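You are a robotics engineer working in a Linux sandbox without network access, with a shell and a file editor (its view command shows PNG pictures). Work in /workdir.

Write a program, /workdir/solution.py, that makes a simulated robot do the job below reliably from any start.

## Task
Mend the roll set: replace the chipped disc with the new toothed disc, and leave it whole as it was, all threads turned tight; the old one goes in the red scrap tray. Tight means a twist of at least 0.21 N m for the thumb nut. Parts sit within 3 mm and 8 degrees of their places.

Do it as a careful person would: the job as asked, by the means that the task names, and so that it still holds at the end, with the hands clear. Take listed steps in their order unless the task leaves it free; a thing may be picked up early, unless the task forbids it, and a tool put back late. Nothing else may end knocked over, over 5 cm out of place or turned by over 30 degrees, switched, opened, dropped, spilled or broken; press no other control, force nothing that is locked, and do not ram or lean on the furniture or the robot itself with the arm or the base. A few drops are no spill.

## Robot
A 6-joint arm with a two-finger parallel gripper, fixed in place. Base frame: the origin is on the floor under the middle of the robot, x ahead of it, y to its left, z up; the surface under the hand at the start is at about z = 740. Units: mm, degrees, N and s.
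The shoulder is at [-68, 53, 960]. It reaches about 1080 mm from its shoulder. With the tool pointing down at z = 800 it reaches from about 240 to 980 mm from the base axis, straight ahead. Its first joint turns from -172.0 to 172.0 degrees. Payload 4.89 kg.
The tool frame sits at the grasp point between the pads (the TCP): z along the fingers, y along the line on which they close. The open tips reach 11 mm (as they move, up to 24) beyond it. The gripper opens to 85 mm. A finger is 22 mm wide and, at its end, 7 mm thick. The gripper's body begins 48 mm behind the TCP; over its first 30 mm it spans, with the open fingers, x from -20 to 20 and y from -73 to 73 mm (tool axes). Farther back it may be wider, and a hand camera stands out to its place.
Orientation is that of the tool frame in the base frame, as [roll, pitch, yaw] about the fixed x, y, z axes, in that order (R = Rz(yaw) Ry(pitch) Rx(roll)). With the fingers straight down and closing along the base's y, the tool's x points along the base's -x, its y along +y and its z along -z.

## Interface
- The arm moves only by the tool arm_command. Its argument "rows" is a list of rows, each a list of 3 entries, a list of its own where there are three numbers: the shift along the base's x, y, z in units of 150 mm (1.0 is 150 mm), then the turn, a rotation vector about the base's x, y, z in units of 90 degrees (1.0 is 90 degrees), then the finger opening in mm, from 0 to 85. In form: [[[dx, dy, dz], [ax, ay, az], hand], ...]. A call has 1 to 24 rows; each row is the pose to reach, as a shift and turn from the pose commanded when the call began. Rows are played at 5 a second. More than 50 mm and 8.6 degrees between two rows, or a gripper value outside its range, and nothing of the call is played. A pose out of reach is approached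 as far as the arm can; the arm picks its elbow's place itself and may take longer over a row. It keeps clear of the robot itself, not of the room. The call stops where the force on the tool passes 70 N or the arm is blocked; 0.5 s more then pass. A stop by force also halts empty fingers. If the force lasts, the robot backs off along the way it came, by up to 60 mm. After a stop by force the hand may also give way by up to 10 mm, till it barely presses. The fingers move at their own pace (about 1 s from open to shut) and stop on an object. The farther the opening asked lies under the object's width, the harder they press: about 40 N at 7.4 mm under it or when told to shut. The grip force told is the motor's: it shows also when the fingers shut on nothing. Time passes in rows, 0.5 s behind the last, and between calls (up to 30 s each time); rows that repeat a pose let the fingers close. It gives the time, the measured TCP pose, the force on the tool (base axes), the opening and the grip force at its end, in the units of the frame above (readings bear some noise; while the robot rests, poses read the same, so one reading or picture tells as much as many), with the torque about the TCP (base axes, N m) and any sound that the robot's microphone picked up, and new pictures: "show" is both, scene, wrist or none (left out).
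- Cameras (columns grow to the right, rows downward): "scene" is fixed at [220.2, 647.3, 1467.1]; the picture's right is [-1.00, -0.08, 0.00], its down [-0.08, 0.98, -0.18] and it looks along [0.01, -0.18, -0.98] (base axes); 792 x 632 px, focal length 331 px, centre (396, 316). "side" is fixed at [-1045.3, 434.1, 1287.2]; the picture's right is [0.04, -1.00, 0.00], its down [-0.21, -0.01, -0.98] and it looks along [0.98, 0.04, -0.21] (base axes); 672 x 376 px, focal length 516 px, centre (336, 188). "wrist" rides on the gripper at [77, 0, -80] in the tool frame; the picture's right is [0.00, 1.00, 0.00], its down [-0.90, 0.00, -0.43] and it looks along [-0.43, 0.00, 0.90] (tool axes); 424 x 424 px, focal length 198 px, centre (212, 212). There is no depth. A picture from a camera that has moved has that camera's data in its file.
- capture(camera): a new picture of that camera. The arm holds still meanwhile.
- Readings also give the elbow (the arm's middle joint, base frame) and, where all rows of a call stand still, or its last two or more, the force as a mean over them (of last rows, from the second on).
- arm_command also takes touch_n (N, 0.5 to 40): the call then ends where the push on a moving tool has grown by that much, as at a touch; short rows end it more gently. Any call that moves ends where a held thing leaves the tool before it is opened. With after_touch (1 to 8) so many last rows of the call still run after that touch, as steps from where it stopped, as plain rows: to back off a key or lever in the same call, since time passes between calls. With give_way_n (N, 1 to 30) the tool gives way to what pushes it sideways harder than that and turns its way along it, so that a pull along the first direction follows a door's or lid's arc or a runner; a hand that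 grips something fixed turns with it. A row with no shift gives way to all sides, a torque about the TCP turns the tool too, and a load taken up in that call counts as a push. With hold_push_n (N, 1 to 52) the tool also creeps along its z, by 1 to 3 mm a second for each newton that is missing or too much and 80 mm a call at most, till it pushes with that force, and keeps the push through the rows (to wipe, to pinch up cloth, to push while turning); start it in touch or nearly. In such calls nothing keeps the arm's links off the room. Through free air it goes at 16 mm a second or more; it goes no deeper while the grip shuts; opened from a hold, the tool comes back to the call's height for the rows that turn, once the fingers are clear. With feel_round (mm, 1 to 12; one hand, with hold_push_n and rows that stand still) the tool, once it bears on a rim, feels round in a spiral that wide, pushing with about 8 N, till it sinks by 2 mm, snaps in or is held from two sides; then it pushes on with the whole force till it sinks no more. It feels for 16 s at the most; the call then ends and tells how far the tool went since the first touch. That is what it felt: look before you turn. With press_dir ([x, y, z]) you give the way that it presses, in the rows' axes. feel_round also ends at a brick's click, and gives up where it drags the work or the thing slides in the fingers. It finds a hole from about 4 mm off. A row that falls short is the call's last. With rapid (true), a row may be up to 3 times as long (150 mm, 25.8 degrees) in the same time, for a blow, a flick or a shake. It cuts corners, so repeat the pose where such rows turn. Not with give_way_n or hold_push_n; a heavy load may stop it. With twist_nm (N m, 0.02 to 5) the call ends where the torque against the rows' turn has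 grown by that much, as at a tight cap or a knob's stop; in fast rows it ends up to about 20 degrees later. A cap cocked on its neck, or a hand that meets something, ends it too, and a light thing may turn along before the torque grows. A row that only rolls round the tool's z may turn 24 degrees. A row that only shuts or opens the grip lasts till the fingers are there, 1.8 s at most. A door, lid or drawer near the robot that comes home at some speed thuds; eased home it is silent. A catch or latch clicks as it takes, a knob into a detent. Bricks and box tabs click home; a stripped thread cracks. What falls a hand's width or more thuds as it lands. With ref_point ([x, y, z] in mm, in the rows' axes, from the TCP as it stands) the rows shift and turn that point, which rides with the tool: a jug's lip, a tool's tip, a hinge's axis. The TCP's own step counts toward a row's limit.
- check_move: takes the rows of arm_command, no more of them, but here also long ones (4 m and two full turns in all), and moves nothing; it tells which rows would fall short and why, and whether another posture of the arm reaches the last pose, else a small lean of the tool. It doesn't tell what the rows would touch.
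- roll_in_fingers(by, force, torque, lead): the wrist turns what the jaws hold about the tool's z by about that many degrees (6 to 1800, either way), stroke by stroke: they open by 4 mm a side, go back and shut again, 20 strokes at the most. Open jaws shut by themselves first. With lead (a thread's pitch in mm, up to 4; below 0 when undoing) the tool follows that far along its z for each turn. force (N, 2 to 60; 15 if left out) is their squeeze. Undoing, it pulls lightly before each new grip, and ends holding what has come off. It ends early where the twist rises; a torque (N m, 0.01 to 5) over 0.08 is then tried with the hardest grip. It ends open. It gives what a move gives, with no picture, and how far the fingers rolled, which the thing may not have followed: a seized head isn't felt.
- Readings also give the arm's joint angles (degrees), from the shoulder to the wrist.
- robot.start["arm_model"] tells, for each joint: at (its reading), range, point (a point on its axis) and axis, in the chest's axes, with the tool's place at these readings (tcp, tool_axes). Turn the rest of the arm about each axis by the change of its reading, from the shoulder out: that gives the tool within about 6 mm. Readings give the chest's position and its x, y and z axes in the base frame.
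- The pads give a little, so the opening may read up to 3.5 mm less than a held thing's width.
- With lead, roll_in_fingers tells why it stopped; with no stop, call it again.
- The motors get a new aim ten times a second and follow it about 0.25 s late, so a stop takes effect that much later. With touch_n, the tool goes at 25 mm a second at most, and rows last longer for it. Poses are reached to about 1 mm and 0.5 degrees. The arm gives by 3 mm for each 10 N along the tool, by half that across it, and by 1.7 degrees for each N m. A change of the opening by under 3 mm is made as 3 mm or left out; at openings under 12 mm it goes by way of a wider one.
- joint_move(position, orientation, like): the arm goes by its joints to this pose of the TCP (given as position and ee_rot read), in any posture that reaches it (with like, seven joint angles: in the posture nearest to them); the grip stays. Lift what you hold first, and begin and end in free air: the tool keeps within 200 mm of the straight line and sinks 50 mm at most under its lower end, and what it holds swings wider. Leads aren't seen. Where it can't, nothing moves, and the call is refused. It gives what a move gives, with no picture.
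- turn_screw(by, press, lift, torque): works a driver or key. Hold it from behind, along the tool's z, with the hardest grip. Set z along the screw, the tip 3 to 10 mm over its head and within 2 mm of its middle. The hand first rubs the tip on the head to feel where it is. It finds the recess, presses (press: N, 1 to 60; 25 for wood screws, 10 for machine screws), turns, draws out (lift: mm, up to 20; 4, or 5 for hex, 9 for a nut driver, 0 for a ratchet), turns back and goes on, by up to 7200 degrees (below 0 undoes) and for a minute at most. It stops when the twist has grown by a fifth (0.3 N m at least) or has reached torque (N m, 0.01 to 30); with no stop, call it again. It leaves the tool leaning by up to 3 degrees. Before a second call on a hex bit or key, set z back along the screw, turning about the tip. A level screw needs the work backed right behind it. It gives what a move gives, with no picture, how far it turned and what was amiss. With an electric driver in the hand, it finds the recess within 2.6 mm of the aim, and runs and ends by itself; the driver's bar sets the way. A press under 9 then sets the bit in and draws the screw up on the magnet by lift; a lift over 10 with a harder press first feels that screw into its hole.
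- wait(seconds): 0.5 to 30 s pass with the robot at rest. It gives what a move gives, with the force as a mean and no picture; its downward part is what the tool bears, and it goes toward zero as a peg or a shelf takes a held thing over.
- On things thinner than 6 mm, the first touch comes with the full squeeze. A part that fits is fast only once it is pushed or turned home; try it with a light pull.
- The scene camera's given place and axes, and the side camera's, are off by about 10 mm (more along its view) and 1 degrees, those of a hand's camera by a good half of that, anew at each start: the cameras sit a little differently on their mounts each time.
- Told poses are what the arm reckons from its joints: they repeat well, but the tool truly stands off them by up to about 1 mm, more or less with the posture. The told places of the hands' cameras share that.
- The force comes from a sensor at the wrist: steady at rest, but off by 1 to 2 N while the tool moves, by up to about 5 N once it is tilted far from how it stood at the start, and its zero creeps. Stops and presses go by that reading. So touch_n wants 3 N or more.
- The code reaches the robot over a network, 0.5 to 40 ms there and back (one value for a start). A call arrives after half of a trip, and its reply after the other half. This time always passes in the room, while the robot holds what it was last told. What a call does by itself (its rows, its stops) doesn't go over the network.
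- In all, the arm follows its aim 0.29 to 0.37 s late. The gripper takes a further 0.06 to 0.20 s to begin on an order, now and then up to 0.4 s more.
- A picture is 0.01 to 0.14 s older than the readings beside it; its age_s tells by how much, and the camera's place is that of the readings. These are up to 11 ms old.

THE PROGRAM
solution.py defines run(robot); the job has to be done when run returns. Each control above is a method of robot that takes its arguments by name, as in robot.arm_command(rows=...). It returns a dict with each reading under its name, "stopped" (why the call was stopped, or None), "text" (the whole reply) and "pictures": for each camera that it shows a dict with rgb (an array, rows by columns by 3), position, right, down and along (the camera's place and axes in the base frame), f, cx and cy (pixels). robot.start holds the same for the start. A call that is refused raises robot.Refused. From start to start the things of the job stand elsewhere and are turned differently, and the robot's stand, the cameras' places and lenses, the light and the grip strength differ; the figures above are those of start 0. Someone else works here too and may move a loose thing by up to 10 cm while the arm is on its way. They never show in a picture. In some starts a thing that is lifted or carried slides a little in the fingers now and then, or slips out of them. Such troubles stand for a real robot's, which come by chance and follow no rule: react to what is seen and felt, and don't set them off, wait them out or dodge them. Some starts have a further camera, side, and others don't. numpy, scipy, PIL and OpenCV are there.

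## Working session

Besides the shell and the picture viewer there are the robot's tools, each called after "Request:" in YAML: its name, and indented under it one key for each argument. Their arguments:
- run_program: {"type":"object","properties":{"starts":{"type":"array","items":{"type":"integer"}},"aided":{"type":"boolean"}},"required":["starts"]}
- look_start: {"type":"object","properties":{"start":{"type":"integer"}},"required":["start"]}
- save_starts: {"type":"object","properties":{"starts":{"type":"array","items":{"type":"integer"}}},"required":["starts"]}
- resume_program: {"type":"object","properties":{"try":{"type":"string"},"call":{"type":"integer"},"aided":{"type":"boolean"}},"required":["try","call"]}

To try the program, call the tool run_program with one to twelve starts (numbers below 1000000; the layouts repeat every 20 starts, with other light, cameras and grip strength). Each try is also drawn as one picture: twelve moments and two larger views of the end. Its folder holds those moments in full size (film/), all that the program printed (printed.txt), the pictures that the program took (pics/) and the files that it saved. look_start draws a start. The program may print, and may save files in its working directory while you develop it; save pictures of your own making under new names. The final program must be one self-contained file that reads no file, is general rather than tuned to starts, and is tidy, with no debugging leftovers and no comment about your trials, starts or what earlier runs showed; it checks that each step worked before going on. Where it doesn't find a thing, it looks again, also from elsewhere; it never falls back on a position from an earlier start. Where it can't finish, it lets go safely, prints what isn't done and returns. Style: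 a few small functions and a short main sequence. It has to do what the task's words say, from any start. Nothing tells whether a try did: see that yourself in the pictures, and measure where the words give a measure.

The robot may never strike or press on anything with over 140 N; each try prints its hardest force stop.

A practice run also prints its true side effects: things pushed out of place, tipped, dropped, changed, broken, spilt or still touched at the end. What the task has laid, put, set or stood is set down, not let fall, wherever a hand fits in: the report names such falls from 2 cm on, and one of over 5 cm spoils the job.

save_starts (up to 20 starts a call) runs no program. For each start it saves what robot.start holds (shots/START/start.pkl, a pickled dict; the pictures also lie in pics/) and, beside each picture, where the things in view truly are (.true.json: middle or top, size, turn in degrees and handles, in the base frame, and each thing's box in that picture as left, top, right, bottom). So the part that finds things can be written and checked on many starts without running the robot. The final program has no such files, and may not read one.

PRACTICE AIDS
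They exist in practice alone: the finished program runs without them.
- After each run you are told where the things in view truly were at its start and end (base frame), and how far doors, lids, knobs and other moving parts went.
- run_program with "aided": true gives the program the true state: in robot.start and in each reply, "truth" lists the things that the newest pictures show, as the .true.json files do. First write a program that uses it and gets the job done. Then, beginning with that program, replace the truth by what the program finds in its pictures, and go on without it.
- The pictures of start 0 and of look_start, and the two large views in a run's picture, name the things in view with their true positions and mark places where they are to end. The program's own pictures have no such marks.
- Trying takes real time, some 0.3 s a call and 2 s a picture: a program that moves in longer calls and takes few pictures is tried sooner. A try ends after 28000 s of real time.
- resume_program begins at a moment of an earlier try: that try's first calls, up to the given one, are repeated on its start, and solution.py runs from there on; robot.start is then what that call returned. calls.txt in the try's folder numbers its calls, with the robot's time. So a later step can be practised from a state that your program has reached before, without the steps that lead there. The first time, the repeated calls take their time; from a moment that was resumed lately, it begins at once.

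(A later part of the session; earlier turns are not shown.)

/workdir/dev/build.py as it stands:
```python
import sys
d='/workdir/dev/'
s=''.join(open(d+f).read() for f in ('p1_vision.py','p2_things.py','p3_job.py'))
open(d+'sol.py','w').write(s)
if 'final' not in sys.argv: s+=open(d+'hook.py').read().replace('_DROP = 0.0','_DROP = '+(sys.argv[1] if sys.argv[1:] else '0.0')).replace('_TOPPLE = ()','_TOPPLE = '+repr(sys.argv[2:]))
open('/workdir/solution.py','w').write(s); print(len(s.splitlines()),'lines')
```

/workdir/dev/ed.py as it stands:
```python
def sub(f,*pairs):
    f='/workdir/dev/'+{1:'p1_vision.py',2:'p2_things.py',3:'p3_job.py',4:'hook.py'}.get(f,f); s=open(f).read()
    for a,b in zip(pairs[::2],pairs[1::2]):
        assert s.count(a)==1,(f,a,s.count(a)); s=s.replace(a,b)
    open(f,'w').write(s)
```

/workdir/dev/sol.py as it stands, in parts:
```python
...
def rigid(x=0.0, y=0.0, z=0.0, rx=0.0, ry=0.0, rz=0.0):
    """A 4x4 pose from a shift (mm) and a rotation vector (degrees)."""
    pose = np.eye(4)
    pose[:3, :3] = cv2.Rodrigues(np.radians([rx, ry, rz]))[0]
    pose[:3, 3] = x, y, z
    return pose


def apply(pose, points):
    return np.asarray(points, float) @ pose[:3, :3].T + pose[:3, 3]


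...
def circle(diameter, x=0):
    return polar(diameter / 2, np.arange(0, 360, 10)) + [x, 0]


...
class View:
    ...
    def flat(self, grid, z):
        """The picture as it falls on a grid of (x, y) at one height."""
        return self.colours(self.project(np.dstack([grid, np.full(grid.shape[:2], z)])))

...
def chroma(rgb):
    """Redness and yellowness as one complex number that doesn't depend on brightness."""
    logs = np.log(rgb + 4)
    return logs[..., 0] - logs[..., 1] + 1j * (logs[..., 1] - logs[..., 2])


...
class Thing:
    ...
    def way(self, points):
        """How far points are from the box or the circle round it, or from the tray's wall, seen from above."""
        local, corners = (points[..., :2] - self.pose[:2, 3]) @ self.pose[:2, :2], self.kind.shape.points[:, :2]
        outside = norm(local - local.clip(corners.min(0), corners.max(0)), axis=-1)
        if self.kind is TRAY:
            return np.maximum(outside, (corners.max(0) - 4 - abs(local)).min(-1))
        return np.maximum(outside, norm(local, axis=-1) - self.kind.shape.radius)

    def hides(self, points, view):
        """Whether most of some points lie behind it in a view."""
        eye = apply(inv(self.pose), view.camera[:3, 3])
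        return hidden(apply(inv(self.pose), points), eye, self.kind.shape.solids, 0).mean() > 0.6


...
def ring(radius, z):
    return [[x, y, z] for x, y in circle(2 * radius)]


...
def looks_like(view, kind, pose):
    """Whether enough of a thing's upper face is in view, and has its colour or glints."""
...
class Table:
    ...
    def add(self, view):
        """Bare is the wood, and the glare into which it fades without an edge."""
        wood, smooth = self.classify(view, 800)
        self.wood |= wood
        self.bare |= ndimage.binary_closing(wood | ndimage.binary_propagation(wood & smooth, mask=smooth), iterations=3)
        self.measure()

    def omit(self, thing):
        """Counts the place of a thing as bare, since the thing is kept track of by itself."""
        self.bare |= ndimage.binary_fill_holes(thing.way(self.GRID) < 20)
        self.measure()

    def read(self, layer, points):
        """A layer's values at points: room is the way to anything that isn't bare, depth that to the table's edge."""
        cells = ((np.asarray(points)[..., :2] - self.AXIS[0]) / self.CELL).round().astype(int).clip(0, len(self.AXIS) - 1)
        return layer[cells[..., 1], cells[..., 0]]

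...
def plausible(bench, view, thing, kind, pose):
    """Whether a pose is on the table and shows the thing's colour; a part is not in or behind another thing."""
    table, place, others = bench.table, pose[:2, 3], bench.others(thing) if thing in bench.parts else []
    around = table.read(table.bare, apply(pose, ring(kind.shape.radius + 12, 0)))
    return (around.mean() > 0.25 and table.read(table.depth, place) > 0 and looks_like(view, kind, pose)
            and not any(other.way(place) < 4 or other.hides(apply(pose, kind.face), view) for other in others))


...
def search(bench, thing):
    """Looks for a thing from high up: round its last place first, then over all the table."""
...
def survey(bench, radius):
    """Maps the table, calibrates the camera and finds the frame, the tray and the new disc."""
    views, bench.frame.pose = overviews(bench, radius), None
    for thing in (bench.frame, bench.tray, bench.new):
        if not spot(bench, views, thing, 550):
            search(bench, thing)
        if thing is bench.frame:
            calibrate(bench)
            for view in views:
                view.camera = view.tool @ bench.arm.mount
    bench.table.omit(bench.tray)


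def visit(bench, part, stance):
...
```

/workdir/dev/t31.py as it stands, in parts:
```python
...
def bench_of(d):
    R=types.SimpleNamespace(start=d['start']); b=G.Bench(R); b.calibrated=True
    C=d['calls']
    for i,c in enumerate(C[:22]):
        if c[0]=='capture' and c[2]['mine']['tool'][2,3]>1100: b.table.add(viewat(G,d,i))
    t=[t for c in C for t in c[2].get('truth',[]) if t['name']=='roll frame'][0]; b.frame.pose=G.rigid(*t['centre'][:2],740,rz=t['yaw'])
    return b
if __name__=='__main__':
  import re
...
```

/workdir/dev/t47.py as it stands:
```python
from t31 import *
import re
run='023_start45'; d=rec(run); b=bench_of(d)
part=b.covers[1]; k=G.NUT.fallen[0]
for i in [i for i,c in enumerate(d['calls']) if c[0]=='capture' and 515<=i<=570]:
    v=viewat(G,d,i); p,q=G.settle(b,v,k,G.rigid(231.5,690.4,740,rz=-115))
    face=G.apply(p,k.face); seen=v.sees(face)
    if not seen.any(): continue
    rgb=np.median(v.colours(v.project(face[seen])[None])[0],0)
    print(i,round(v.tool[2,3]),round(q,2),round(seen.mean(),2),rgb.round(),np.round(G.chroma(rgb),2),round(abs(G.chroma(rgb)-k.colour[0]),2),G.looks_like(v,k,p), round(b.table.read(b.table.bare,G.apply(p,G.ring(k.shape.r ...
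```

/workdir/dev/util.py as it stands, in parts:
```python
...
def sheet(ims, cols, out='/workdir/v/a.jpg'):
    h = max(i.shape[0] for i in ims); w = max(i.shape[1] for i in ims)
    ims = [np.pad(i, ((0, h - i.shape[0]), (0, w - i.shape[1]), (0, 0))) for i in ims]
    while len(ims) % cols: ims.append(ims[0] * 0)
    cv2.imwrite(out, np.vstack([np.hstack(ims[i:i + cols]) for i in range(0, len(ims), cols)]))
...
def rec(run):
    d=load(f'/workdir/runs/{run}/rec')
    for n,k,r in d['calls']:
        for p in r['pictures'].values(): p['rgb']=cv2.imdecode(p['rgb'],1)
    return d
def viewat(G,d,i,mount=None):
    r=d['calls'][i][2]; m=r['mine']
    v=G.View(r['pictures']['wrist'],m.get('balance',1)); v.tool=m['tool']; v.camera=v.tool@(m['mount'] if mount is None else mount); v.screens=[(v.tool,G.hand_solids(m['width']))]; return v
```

```bash
cd /workdir/dev; python3 - <<'E'
from ed import sub
sub(2,"""    return rgb.min() > 200 or abs(chroma(rgb) - kind.colour[0]) < kind.colour[1]
""","""    tint = chroma(rgb) / max(1, abs(chroma(rgb)))
    return rgb.min() > 200 or abs(tint - kind.colour[0]) < kind.colour[1]
""")
E
python3 build.py final; python3 t47.py | awk '{print $1,$2,$(NF-1)}' | tr '\n' ';'; echo
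for s in 52 48 51; do echo == $s; grep -n "DROP" ../runs/023_start$s/log.txt | tail -1; grep "sightings" ../runs/023_start$s/log.txt | grep -v "last moved\| 0 guesses" | tail -14 | cut -c1-170; done; cat util.py | head -40
```

```text
1187 lines
516 900 True;518 900 True;521 800 True;525 900 True;527 900 True;529 900 True;532 800 True;536 900 True;538 900 True;540 900 True;543 801 True;547 900 True;549 900 True;551 900 True;554 800 True;558 899 True;560 900 True;562 901 True;565 801 True;
== 52
390: 459.9 #247   DROP spacing collar [345.7, 561.6, 880.9]
 781.5 #407   = sightings roll frame 1 guesses 0.79 [426.   535.   740.   -34.99]
 787.7 #410    = sightings spacing collar 6 guesses K0 0.83 [444.38 900.89 740.   -44.11] 0.83 [433.61 911.33 740.   135.87]
 808.4 #418     = sightings spacing collar 1 guesses K0 0.65 [444.12 900.6  740.   -35.14]
 808.4 #418     = sightings spacing collar 4 guesses K0 0.65 [431.83 909.19 740.   144.88] 0.65 [444.14 900.62 740.   -35.1 ]
 812.4 #420    = sightings spacing collar 6 guesses K0 0.54 [489.6  939.75 740.   116.11]
 815.2 #422    = sightings spacing collar 1 guesses K0 0.59 [485.03 938.02 740.   116.4 ]
 815.2 #422    = sightings spacing collar 6 guesses K0 0.54 [433.21 912.24 740.   127.45]
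 818.7 #425    = sightings spacing collar 6 guesses K0 0.58 [489.8  939.73 740.   115.63]
 832.8 #434   = sightings roll frame 1 guesses 0.78 [425.67 535.04 740.   -34.99]
 839.4 #437    = sightings spacing collar 6 guesses K0 0.63 [442.54 899.75 740.   -53.9 ] 0.63 [433.61 911.89 740.   126.67]
 851.2 #441     = sightings spacing collar 1 guesses 0.46 [442.13 898.26 740.   -33.99]
 851.2 #441     = sightings spacing collar 1 guesses K0 0.90 [444.83 899.41 740.   -35.32]
 854.8 #443    = sightings spacing collar 6 guesses 0.44 [493.07 982.88 740.   107.88]
 857.9 #445    = sightings spacing collar 1 guesses 0.48 [491.75 981.47 740.    47.24]
== 48
757: 798.4 #450   DROP spacing collar [560.5, 512.1, 899.8]
1061.1 #589     = sightings spacing collar 1 guesses K0 0.65 [394.87 788.59 740.   156.86]
1069.0 #593     = sightings spacing collar 6 guesses K0 0.54 [425.31 855.49 740.   151.84] 0.54 [438.82 848.85 740.   -28.57]
1074.8 #598   = sightings roll frame 1 guesses 0.67 [560.28 531.64 740.   -88.48]
1083.5 #602     = sightings spacing collar 6 guesses K0 0.44 [428.67 901.59 740.   147.37] 0.44 [407.81 819.5  740.   -26.21]
1095.2 #606     = sightings spacing collar 6 guesses K0 0.45 [551.1  748.1  740.   -68.29]
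1098.8 #608    = sightings spacing collar 6 guesses K0 0.58 [497.47 767.74 740.    56.29] 0.58 [ 489.79  754.85  740.   -123.89]
1107.2 #611    = sightings spacing collar 6 guesses K0 0.57 [481.95 818.15 740.    60.12] 0.54 [ 465.    810.66  740.   -120.44]
1109.8 #613    = sightings spacing collar 6 guesses K0 0.50 [468.48 800.89 740.    49.98] 0.45 [ 460.19  786.68  740.   -119.56]
1120.4 #619   = sightings roll frame 1 guesses 0.63 [559.91 531.9  740.   -88.46]
1123.1 #621    = sightings spacing collar 6 guesses K0 0.43 [ 499.27  746.17  740.   -123.47] 0.43 [517.78 751.71 740.    53.81]
1128.0 #625     = sightings spacing collar 5 guesses 0.35 [492.65 814.33 740.   -14.06]
1131.5 #627    = sightings spacing collar 6 guesses K0 0.43 [491.36 769.83 740.    60.87]
1138.5 #630    = sightings spacing collar 6 guesses K0 0.66 [ 462.63  847.92  740.   -122.13] 0.54 [ 502.09  761.1   740.   -123.25]
1145.9 #633    = sightings spacing collar 6 guesses K0 0.47 [421.54 883.57 740.   -14.25] 0.44 [425.01 902.07 740.   -14.36]
== 51
495: 614.3 #292   DROP spacing collar [510.8, 593.5, 808.5]
 815.0 #408   = sightings roll frame 1 guesses 0.67 [598.33 460.17 740.   -57.02]
 829.7 #416     = sightings spacing collar 6 guesses K0 0.47 [566.44 835.21 740.   137.23] 0.47 [538.59 769.57 740.   -36.03]
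 833.7 #418    = sightings spacing collar 6 guesses K0 0.67 [ 591.62  702.65  740.   -130.25] 0.66 [601.45 713.99 740.    49.76]
 849.6 #426     = sightings spacing collar 6 guesses K0 0.48 [566.99 847.38 740.   142.97] 0.45 [579.4  839.05 740.   -37.17]
 853.7 #428    = sightings spacing collar 6 guesses K0 0.64 [601.19 714.38 740.    49.23] 0.61 [ 591.15  703.54  740.   -130.68]
 855.7 #430    = sightings spacing collar 1 guesses K0 0.66 [600.97 714.7  740.    49.09]
 858.0 #433    = sightings spacing collar 1 guesses K0 0.62 [594.25 720.86 740.    49.32]
 869.5 #440   = sightings roll frame 1 guesses 0.57 [597.97 460.22 740.   -56.97]
 874.0 #442    = sightings spacing collar 1 guesses K0 0.46 [591.48 724.81 740.    47.69]
 896.7 #453   = sightings roll frame 1 guesses 0.57 [597.68 459.76 740.   -56.88]
 900.3 #455    = sightings spacing collar 1 guesses K0 0.48 [589.97 725.89 740.    50.03]
 900.3 #455    = sightings spacing collar 6 guesses K0 0.48 [ 580.64  714.17  740.   -130.87] 0.47 [590.06 725.78 740.    50.14]
 907.6 #459    = sightings spacing collar 1 guesses K0 0.45 [586.18 730.23 740.    40.28]
 907.6 #459    = sightings spacing collar 6 guesses K0 0.54 [ 684.04  659.73  740.   -125.27]
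import pickle, cv2, numpy as np, sys
sys.path.insert(0, '/workdir/dev')
def load(f): return pickle.load(open(f if f.endswith('pkl') else f + '.pkl', 'rb'))
def overlay(G, view, items, scale=3, crop=None, pad=15, size=None):
    im = cv2.resize(view.rgb[:, :, ::-1].astype('u1'), None, fx=scale, fy=scale, interpolation=cv2.INTER_CUBIC); allp = []
    for shape, pose in items:
        pts, found, across, w = G.match_edges(view, shape, pose, 1.5)
        if not len(pts): continue
        px = view.project(G.apply(pose, pts)); allp.append(px)
        miss = abs(((px - found) * across).sum(1))
        for p, ww, m in zip(px, w, miss):
            c = (0, 255, 0) if ww > .4 and m < .7 else (255, 0, 255)
            cv2.circle(im, tuple(int(round(v * 16)) for v in (p + .5) * scale - .5), 12, c, -1, shift=4)
    if crop is None and allp:
        a = np.vstack(allp); c = (a.min(0) + a.max(0)) / 2; h = (a.max(0) - a.min(0)).max() / 2 + pad
        crop = [max(0, int(c[0] - h)), max(0, int(c[1] - h)), int(c[0] + h), int(c[1] + h)]
    if crop is not None: im = im[crop[1] * scale:crop[3] * scale, crop[0] * scale:crop[2] * scale]
    if size: im = cv2.resize(im, None, fx=size / max(im.shape), fy=size / max(im.shape), interpolation=cv2.INTER_AREA)
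    return im
def sheet(ims, cols, out='/workdir/v/a.jpg'):
    h = max(i.shape[0] for i in ims); w = max(i.shape[1] for i in ims)
    ims = [np.pad(i, ((0, h - i.shape[0]), (0, w - i.shape[1]), (0, 0))) for i in ims]
    while len(ims) % cols: ims.append(ims[0] * 0)
    cv2.imwrite(out, np.vstack([np.hstack(ims[i:i + cols]) for i in range(0, len(ims), cols)]))
def vec(G, T): return np.round([*T[:3, 3], *G.turn_of(T)], 2)
np.set_printoptions(suppress=True, linewidth=200)
def rec(run):
    d=load(f'/workdir/runs/{run}/rec')
    for n,k,r in d['calls']:
        for p in r['pictures'].values(): p['rgb']=cv2.imdecode(p['rgb'],1)
    return d
def viewat(G,d,i,mount=None):
    r=d['calls'][i][2]; m=r['mine']
    v=G.View(r['pictures']['wrist'],m.get('balance',1)); v.tool=m['tool']; v.camera=v.tool@(m['mount'] if mount is None else mount); v.screens=[(v.tool,G.hand_solids(m['width']))]; return v
```

```bash
cd /workdir/dev; cat > t48.py <<'E'
from t31 import *
import re
ims=[]
for run in ('023_start52','023_start48','023_start51'):
    d=rec(run); b=bench_of(d); T=b.table
    for i,c in enumerate(d['calls']):
        if i>22 and c[0]=='capture' and c[2]['mine']['tool'][2,3]>1100: T.add(viewat(G,d,i))
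    i0=[i for i,c in enumerate(d['calls']) if c[0]=='capture'][0]; v=viewat(G,d,i0)
    im=v.flat(T.GRID,740)[:,:,::-1].astype('u1').copy(); im[~T.bare]=im[~T.bare]*0.5+np.array([120,0,120])*0.5
    im=cv2.resize(im,None,fx=3,fy=3,interpolation=0)
    L=[l for l in open(f'/workdir/runs/{run}/log.txt') if 'sightings spacing' in l and 'last moved' not in l and ' 0 guesses' not in l][-40:]
    o=[]
    for l in L:
        m=re.search(r'([\d.]+) \[ *(-?[\d.]+) +(-?[\d.]+)',l); p=np.array([float(m[2]),float(m[3])])
        cv2.circle(im,tuple(((p+1300)/5*3).astype(int)),3,(0,255,0),-1)
        o.append((*p.round(),round(float(T.read(T.room,p))),round(T.read(T.bare,p+G.circle(2*(18+12))).mean(),2),round(float(b.frame.way(p)))))
    print(run,sorted(set(tuple(map(float,x)) for x in o)))
    ims.append(im[660:1500,760:1400][::-1])
sheet(ims,3)
E
python3 t48.py
```

```text
023_start52 [(399.0, 847.0, 11.0, 0.61, 220.0), (404.0, 619.0, 0.0, 0.56, 12.0), (412.0, 866.0, 14.0, 0.64, 242.0), (418.0, 870.0, 10.0, 0.61, 247.0), (420.0, 847.0, 0.0, 0.47, 224.0), (420.0, 865.0, 7.0, 0.56, 242.0), (421.0, 846.0, 0.0, 0.47, 224.0), (421.0, 847.0, 0.0, 0.47, 224.0), (429.0, 861.0, 0.0, 0.44, 240.0), (429.0, 862.0, 0.0, 0.44, 242.0), (430.0, 860.0, 0.0, 0.44, 240.0), (432.0, 909.0, 21.0, 0.75, 288.0), (433.0, 911.0, 18.0, 0.72, 290.0), (433.0, 912.0, 18.0, 0.72, 291.0), (434.0, 911.0, 18.0, 0.72, 290.0), (435.0, 917.0, 21.0, 0.69, 296.0), (436.0, 920.0, 22.0, 0.75, 299.0), (436.0, 922.0, 22.0, 0.75, 301.0), (442.0, 898.0, 7.0, 0.56, 280.0), (442.0, 924.0, 21.0, 0.69, 305.0), (443.0, 900.0, 5.0, 0.56, 281.0), (444.0, 901.0, 5.0, 0.53, 282.0), (444.0, 901.0, 5.0, 0.53, 283.0), (445.0, 899.0, 5.0, 0.53, 281.0), (450.0, 911.0, 5.0, 0.53, 294.0), (452.0, 920.0, 11.0, 0.58, 303.0), (458.0, 982.0,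 35.0, 1.0, 364.0), (463.0, 986.0, 35.0, 1.0, 369.0), (466.0, 925.0, 0.0, 0.47, 312.0), (477.0, 936.0, 0.0, 0.47, 325.0), (485.0, 938.0, 0.0, 0.42, 331.0), (490.0, 940.0, 0.0, 0.39, 334.0), (492.0, 981.0, 14.0, 0.81, 374.0), (493.0, 983.0, 16.0, 0.81, 375.0), (518.0, 951.0, 0.0, 0.36, 356.0), (520.0, 951.0, 0.0, 0.33, 356.0), (527.0, 967.0, 11.0, 0.47, 373.0), (528.0, 963.0, 14.0, 0.44, 370.0)]
023_start48 [(395.0, 788.0, 72.0, 1.0, 196.0), (395.0, 789.0, 72.0, 1.0, 197.0), (396.0, 790.0, 72.0, 1.0, 197.0), (422.0, 884.0, 0.0, 0.61, 269.0), (425.0, 855.0, 5.0, 0.56, 242.0), (429.0, 902.0, 0.0, 0.47, 284.0), (459.0, 783.0, 32.0, 1.0, 162.0), (462.0, 799.0, 21.0, 0.72, 176.0), (463.0, 848.0, 0.0, 0.25, 222.0), (465.0, 801.0, 18.0, 0.67, 176.0), (468.0, 801.0, 14.0, 0.64, 175.0), (480.0, 726.0, 60.0, 1.0, 102.0), (482.0, 818.0, 0.0, 0.42, 188.0), (485.0, 725.0, 57.0, 1.0, 98.0), (491.0, 770.0, 21.0, 0.72, 140.0), (493.0, 814.0, 0.0, 0.33, 184.0), (497.0, 768.0, 18.0, 0.72, 137.0), (499.0, 746.0, 32.0, 0.97, 116.0), (532.0, 700.0, 46.0, 1.0, 69.0), (534.0, 745.0, 11.0, 0.58, 114.0), (541.0, 758.0, 0.0, 0.42, 127.0), (551.0, 748.0, 0.0, 0.44, 117.0), (739.0, 640.0, 0.0, 0.44, 136.0), (759.0, 661.0, 0.0, 0.44, 159.0), (760.0, 661.0, 0.0, 0.47, 160.0), (760.0, 662.0, 0.0, 0.47, 160.0), (761.0, 661.0, 0.0, 0.47, 161.0), (763.0, 660.0, 5.0, 0.5, 162.0), (785.0, 642.0, 32.0, 0.92, 182.0)]
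023_start51 [(526.0, 778.0, 7.0, 0.75, 218.0), (527.0, 780.0, 7.0, 0.75, 220.0), (566.0, 835.0, 11.0, 0.58, 268.0), (567.0, 847.0, 18.0, 0.69, 280.0), (580.0, 715.0, 7.0, 0.58, 147.0), (581.0, 714.0, 7.0, 0.58, 147.0), (581.0, 735.0, 0.0, 0.42, 168.0), (582.0, 712.0, 11.0, 0.58, 144.0), (582.0, 712.0, 11.0, 0.58, 145.0), (582.0, 713.0, 7.0, 0.56, 145.0), (583.0, 712.0, 10.0, 0.58, 145.0), (584.0, 711.0, 10.0, 0.58, 143.0), (586.0, 730.0, 0.0, 0.42, 163.0), (590.0, 726.0, 0.0, 0.42, 158.0), (590.0, 726.0, 0.0, 0.42, 159.0), (591.0, 724.0, 0.0, 0.42, 157.0), (591.0, 725.0, 0.0, 0.42, 157.0), (591.0, 725.0, 0.0, 0.42, 158.0), (592.0, 703.0, 11.0, 0.56, 136.0), (592.0, 724.0, 0.0, 0.42, 157.0), (594.0, 721.0, 0.0, 0.42, 154.0), (595.0, 721.0, 0.0, 0.42, 154.0), (600.0, 714.0, 0.0, 0.42, 148.0), (601.0, 714.0, 0.0, 0.42, 148.0), (601.0, 715.0, 0.0, 0.42, 149.0), (602.0, 713.0, 0.0, 0.42, 147.0), (603.0, 712.0, 0.0, 0.44, 146.0), (604.0, 712.0, 0.0, 0.42, 146.0), (625.0, 896.0, 7.0, 0.5, 331.0), (684.0, 660.0, 0.0, 0.31, 138.0)]
```

View /workdir/v/a.jpg

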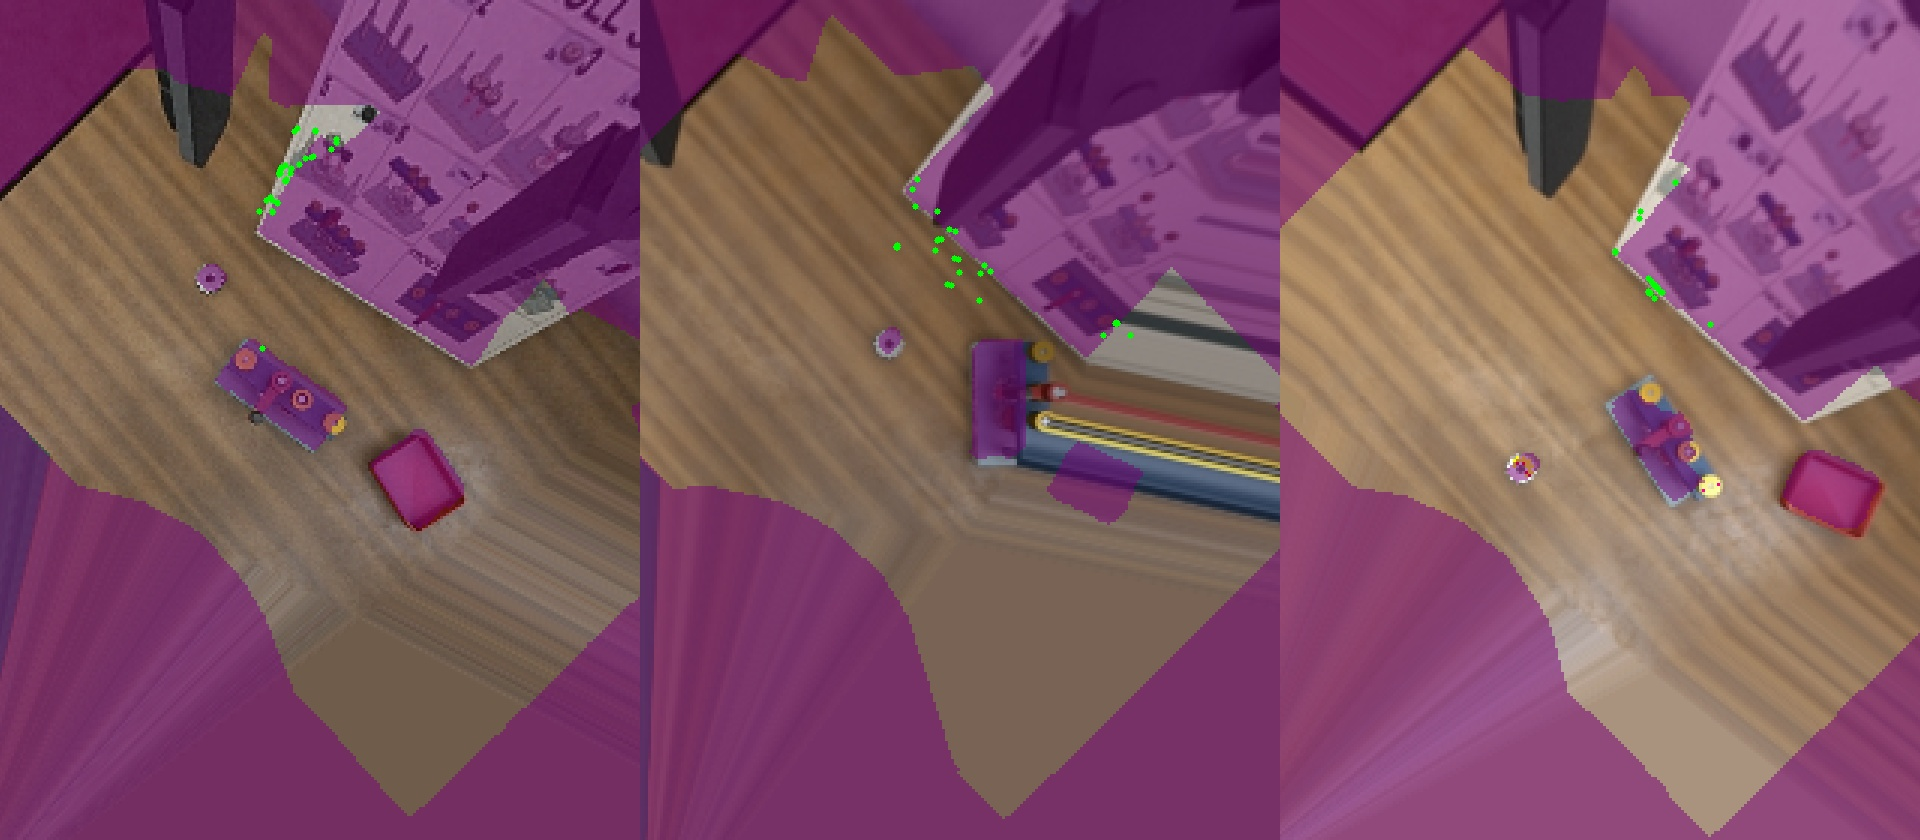

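```bash
cd /workdir/dev; python3 - <<'E'
from ed import sub
sub(3,"""    around = table.read(table.bare, apply(pose, ring(kind.shape.radius + 12, 0)))
    return (around.mean() > 0.25 and table.read(table.depth, place) > 0 and looks_like(view, kind, pose)
            and not any(other.way(place) < 4 or other.hides(apply(pose, kind.face), view) for other in others))
""","""    around = apply(pose, ring(min(kind.shape.radius, 40) + 12 if thing.dropped else kind.shape.radius + 12, 0))
    known = np.any([table.read(table.bare, around), *[other.way(around) < 20 for other in others]], 0)
    return (known.mean() > (0.85 if thing.dropped else 0.25) and table.read(table.depth, place) > 0
            and looks_like(view, kind, pose)
            and not any(other.way(place) < 4 or other.hides(apply(pose, kind.face), view) for other in others))
""","""    bench.table.omit(bench.tray)
""","""    bench.table.omit(bench.tray)
    bench.table.omit(bench.new)
""")
E
python3 build.py final; timeout 500 python3 t31.py 2>&1 | cut -c1-150
```

```text
1190 lines
Traceback (most recent call last):
  File "/workdir/dev/t31.py", line 21, in <module>
    f=G.sightings(b,v,part,k,[g for g in G.scan(v,k.shape,k.period,np.array(t['centre'][:2])+20,130) if G.plausible(b,v,part,k,g)][:6])
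  File "/workdir/dev/sol.py", line 724, in sightings
    guesses = [at_height(guess, bench.level(guess[:2, 3])) for guess in guesses]
                                ~~~~~~~~~~~^^^^^^^^^^^^^^
  File "/workdir/dev/sol.py", line 675, in level
    return TABLE + 4 * (norm(point - self.tray.pose[:2, 3]) < 60)
                                     ~~~~~~~~~~~~~~^^^^^^^
TypeError: 'NoneType' object is not subscriptable
```

```bash
cd /workdir/runs; for d in 01[89]* 02*; do b=$(grep -o "best [0-9.]*" $d/log.txt | tail -1 | cut -d' ' -f2); grep "sightings spacing collar.*K0 0" $d/log.txt | sed -E 's/.*K0 ([0-9.]+) \[ *([-0-9.]+) +([-0-9.]+).*/\1 \2 \3/' | awk -v b=$b -v d=$d '{s=s sprintf(" %.2f(%d,%d)",$1/b,$2,$3)} END{if(s)print d, substr(s,1,420)}'; done
```

```text
023_start48  1.13(717,601) 0.97(634,664) 0.76(707,613) 0.76(705,613) 0.78(705,613) 0.97(603,692) 0.73(644,673) 0.83(652,661) 0.71(668,647) 0.94(750,649) 0.86(850,685) 0.78(784,641) 1.25(738,640) 0.68(533,744) 0.68(541,757) 0.70(540,757) 0.79(531,699) 0.75(459,782) 0.94(485,724) 0.75(479,726) 1.16(464,800) 1.25(396,790) 0.94(395,788) 1.05(394,788) 1.03(394,788) 0.86(425,855) 0.70(428,901) 0.71(551,748) 0.92(497,767) 0.90(481,818)
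023_start51  0.71(525,778) 1.05(526,780) 0.75(602,712) 0.71(601,713) 0.75(604,711) 0.71(600,714) 0.71(595,721) 0.98(591,723) 0.95(591,724) 0.69(590,725) 0.74(590,724) 0.72(590,725) 0.69(581,735) 0.72(580,714) 0.71(583,710) 0.77(582,712) 0.72(581,712) 0.72(581,712) 0.69(582,711) 0.72(566,835) 1.03(591,702) 0.74(566,847) 0.98(601,714) 1.02(600,714) 0.95(594,720) 0.71(591,724) 0.74(589,725) 0.74(580,714) 0.69(586,730) 0.83(684,659)
023_start52  0.86(401,806) 1.08(445,764) 0.84(417,868) 0.85(429,901) 0.82(400,848) 0.90(398,846) 0.78(420,865) 0.85(411,866) 0.78(404,618) 0.92(420,846) 0.84(421,846) 0.87(420,846) 0.95(441,924) 0.75(435,921) 0.86(458,981) 0.76(434,916) 0.81(435,919) 0.86(462,985) 0.76(452,919) 1.05(417,870) 0.68(429,862) 0.91(429,861) 0.86(429,860) 0.77(429,861) 0.90(466,925) 1.06(433,911) 0.68(433,911) 0.75(476,935) 0.84(450,910) 1.05(444,900)
```

```bash
cd /workdir/dev; python3 - <<'E'
from ed import sub
sub(3,"ring(min(kind.shape.radius, 40) + 12 if thing.dropped else kind.shape.radius + 12, 0))","ring(32 if thing.dropped else kind.shape.radius + 12, 0))")
sub('t31.py',"""    return b
""","""    for th,nm in ((b.tray,'scrap tray'),(b.new,'new')):
        T=[t for c in C for t in c[2].get('truth',[]) if nm in t['name'] and 'centre' in t]
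        if T: th.pose=G.rigid(*T[0]['centre'][:2],740,rz=T[0].get('yaw',0)); b.table.omit(th)
    b.new.pose=None
    return b
""")
E
python3 build.py final; timeout 560 python3 t31.py 2>&1 | cut -c1-150
```

```text
1190 lines
018_start28 hand crank 31 h 159 tilt 90 ['-', '-', '-'] 5.6
018_start28 hand crank 33 h 160 tilt 90 ['-', '1.08@2', '-'] 6.1
018_start28 hand crank 35 h 280 tilt 90 ['0.71@9', '1.02@2', '-'] 6.0
018_start28 hand crank 37 h 159 tilt 90 ['-', '1.08@2', '-'] 5.8
018_start28 hand crank 40 h 64 tilt 90 ['-', '1.00@2', '-'] 5.6
015_start16 left thumb nut 77 h 159 tilt 180 ['0.90@0', '-', '1.05@0'] 1.3
015_start16 left thumb nut 79 h 160 tilt 180 ['0.97@2', '-', '1.07@0'] 1.6
015_start16 left thumb nut 81 h 160 tilt 180 ['0.94@1', '-', '1.06@0'] 1.5
015_start16 left thumb nut 84 h 61 tilt 180 ['0.64@2', '-', '0.86@0'] 3.4
015_start16 left thumb nut 88 h 26 tilt 180 ['0.65@0', '-', '0.92@0'] 3.4
015_start17 spacing collar 358 h 160 tilt 90 ['0.56@4', '1.10@1'] 1.0
015_start17 spacing collar 360 h 160 tilt 90 ['-', '0.97@1'] 1.2
015_start17 spacing collar 362 h 280 tilt 90 ['0.63@6', '0.99@0'] 0.6
018_start40 hand crank 435 h 160 tilt 0 ['1.07@1', '-', '-'] 5.8
018_start40 hand crank 437 h 160 tilt 0 ['0.93@0', '-', '-'] 5.7
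018_start40 hand crank 439 h 160 tilt 0 ['0.87@0', '-', '-'] 5.9
018_start38 spacing collar 165 h 160 tilt 0 ['-', '-'] 1.1
018_start38 spacing collar 167 h 160 tilt 0 ['1.12@0', '-'] 1.1
018_start38 left thumb nut 78 h 160 tilt 0 ['1.07@1', '-', '0.87@1'] 1.3
018_start40 left thumb nut 76 h 160 tilt 0 ['1.09@0', '-', '0.93@1'] 1.3
018_start40 left thumb nut 78 h 160 tilt 0 ['-', '-', '-'] 1.0
018_start35 right thumb nut 118 h 160 tilt 0 ['1.11@1', '-', '0.95@1'] 1.2
018_start35 right thumb nut 120 h 159 tilt 0 ['1.38@0', '0.69@2', '0.88@3'] 1.2
```

```bash
cd /workdir/dev; python3 - <<'E'
from ed import sub
sub(1,"from contextlib import suppress\n",'''"""Mends the roll set: replaces its chipped disc with the new one.

The hand camera finds each thing by fitting a model of its edges to the pictures. The crank, the thumb nuts, the
bearing plate, the upper disc and the collar come off and are parked on the table. The chipped disc goes into the
scrap tray. The new disc and the parked parts go on in reverse order, and the nuts are turned to a measured twist.

Lengths are in mm and angles in degrees. A pose is a 4x4 matrix, in the base frame unless said otherwise.
"""
from contextlib import suppress
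''')
sub(3,'''    """Whether a pose is on the table and shows the thing's colour; a part is not in or behind another thing."""''','''    """Whether a pose is amid bare table and shows the thing's colour; a part is not in or behind another thing."""''')
E
python3 build.py final; cd ..; python3 -c "import ast;ast.parse(open('solution.py').read())"; grep -n "open(\|pickle\|truth" solution.py; awk 'length>125' solution.py | wc -l; cp solution.py dev/final_a.py
```

```text
1198 lines
3
```

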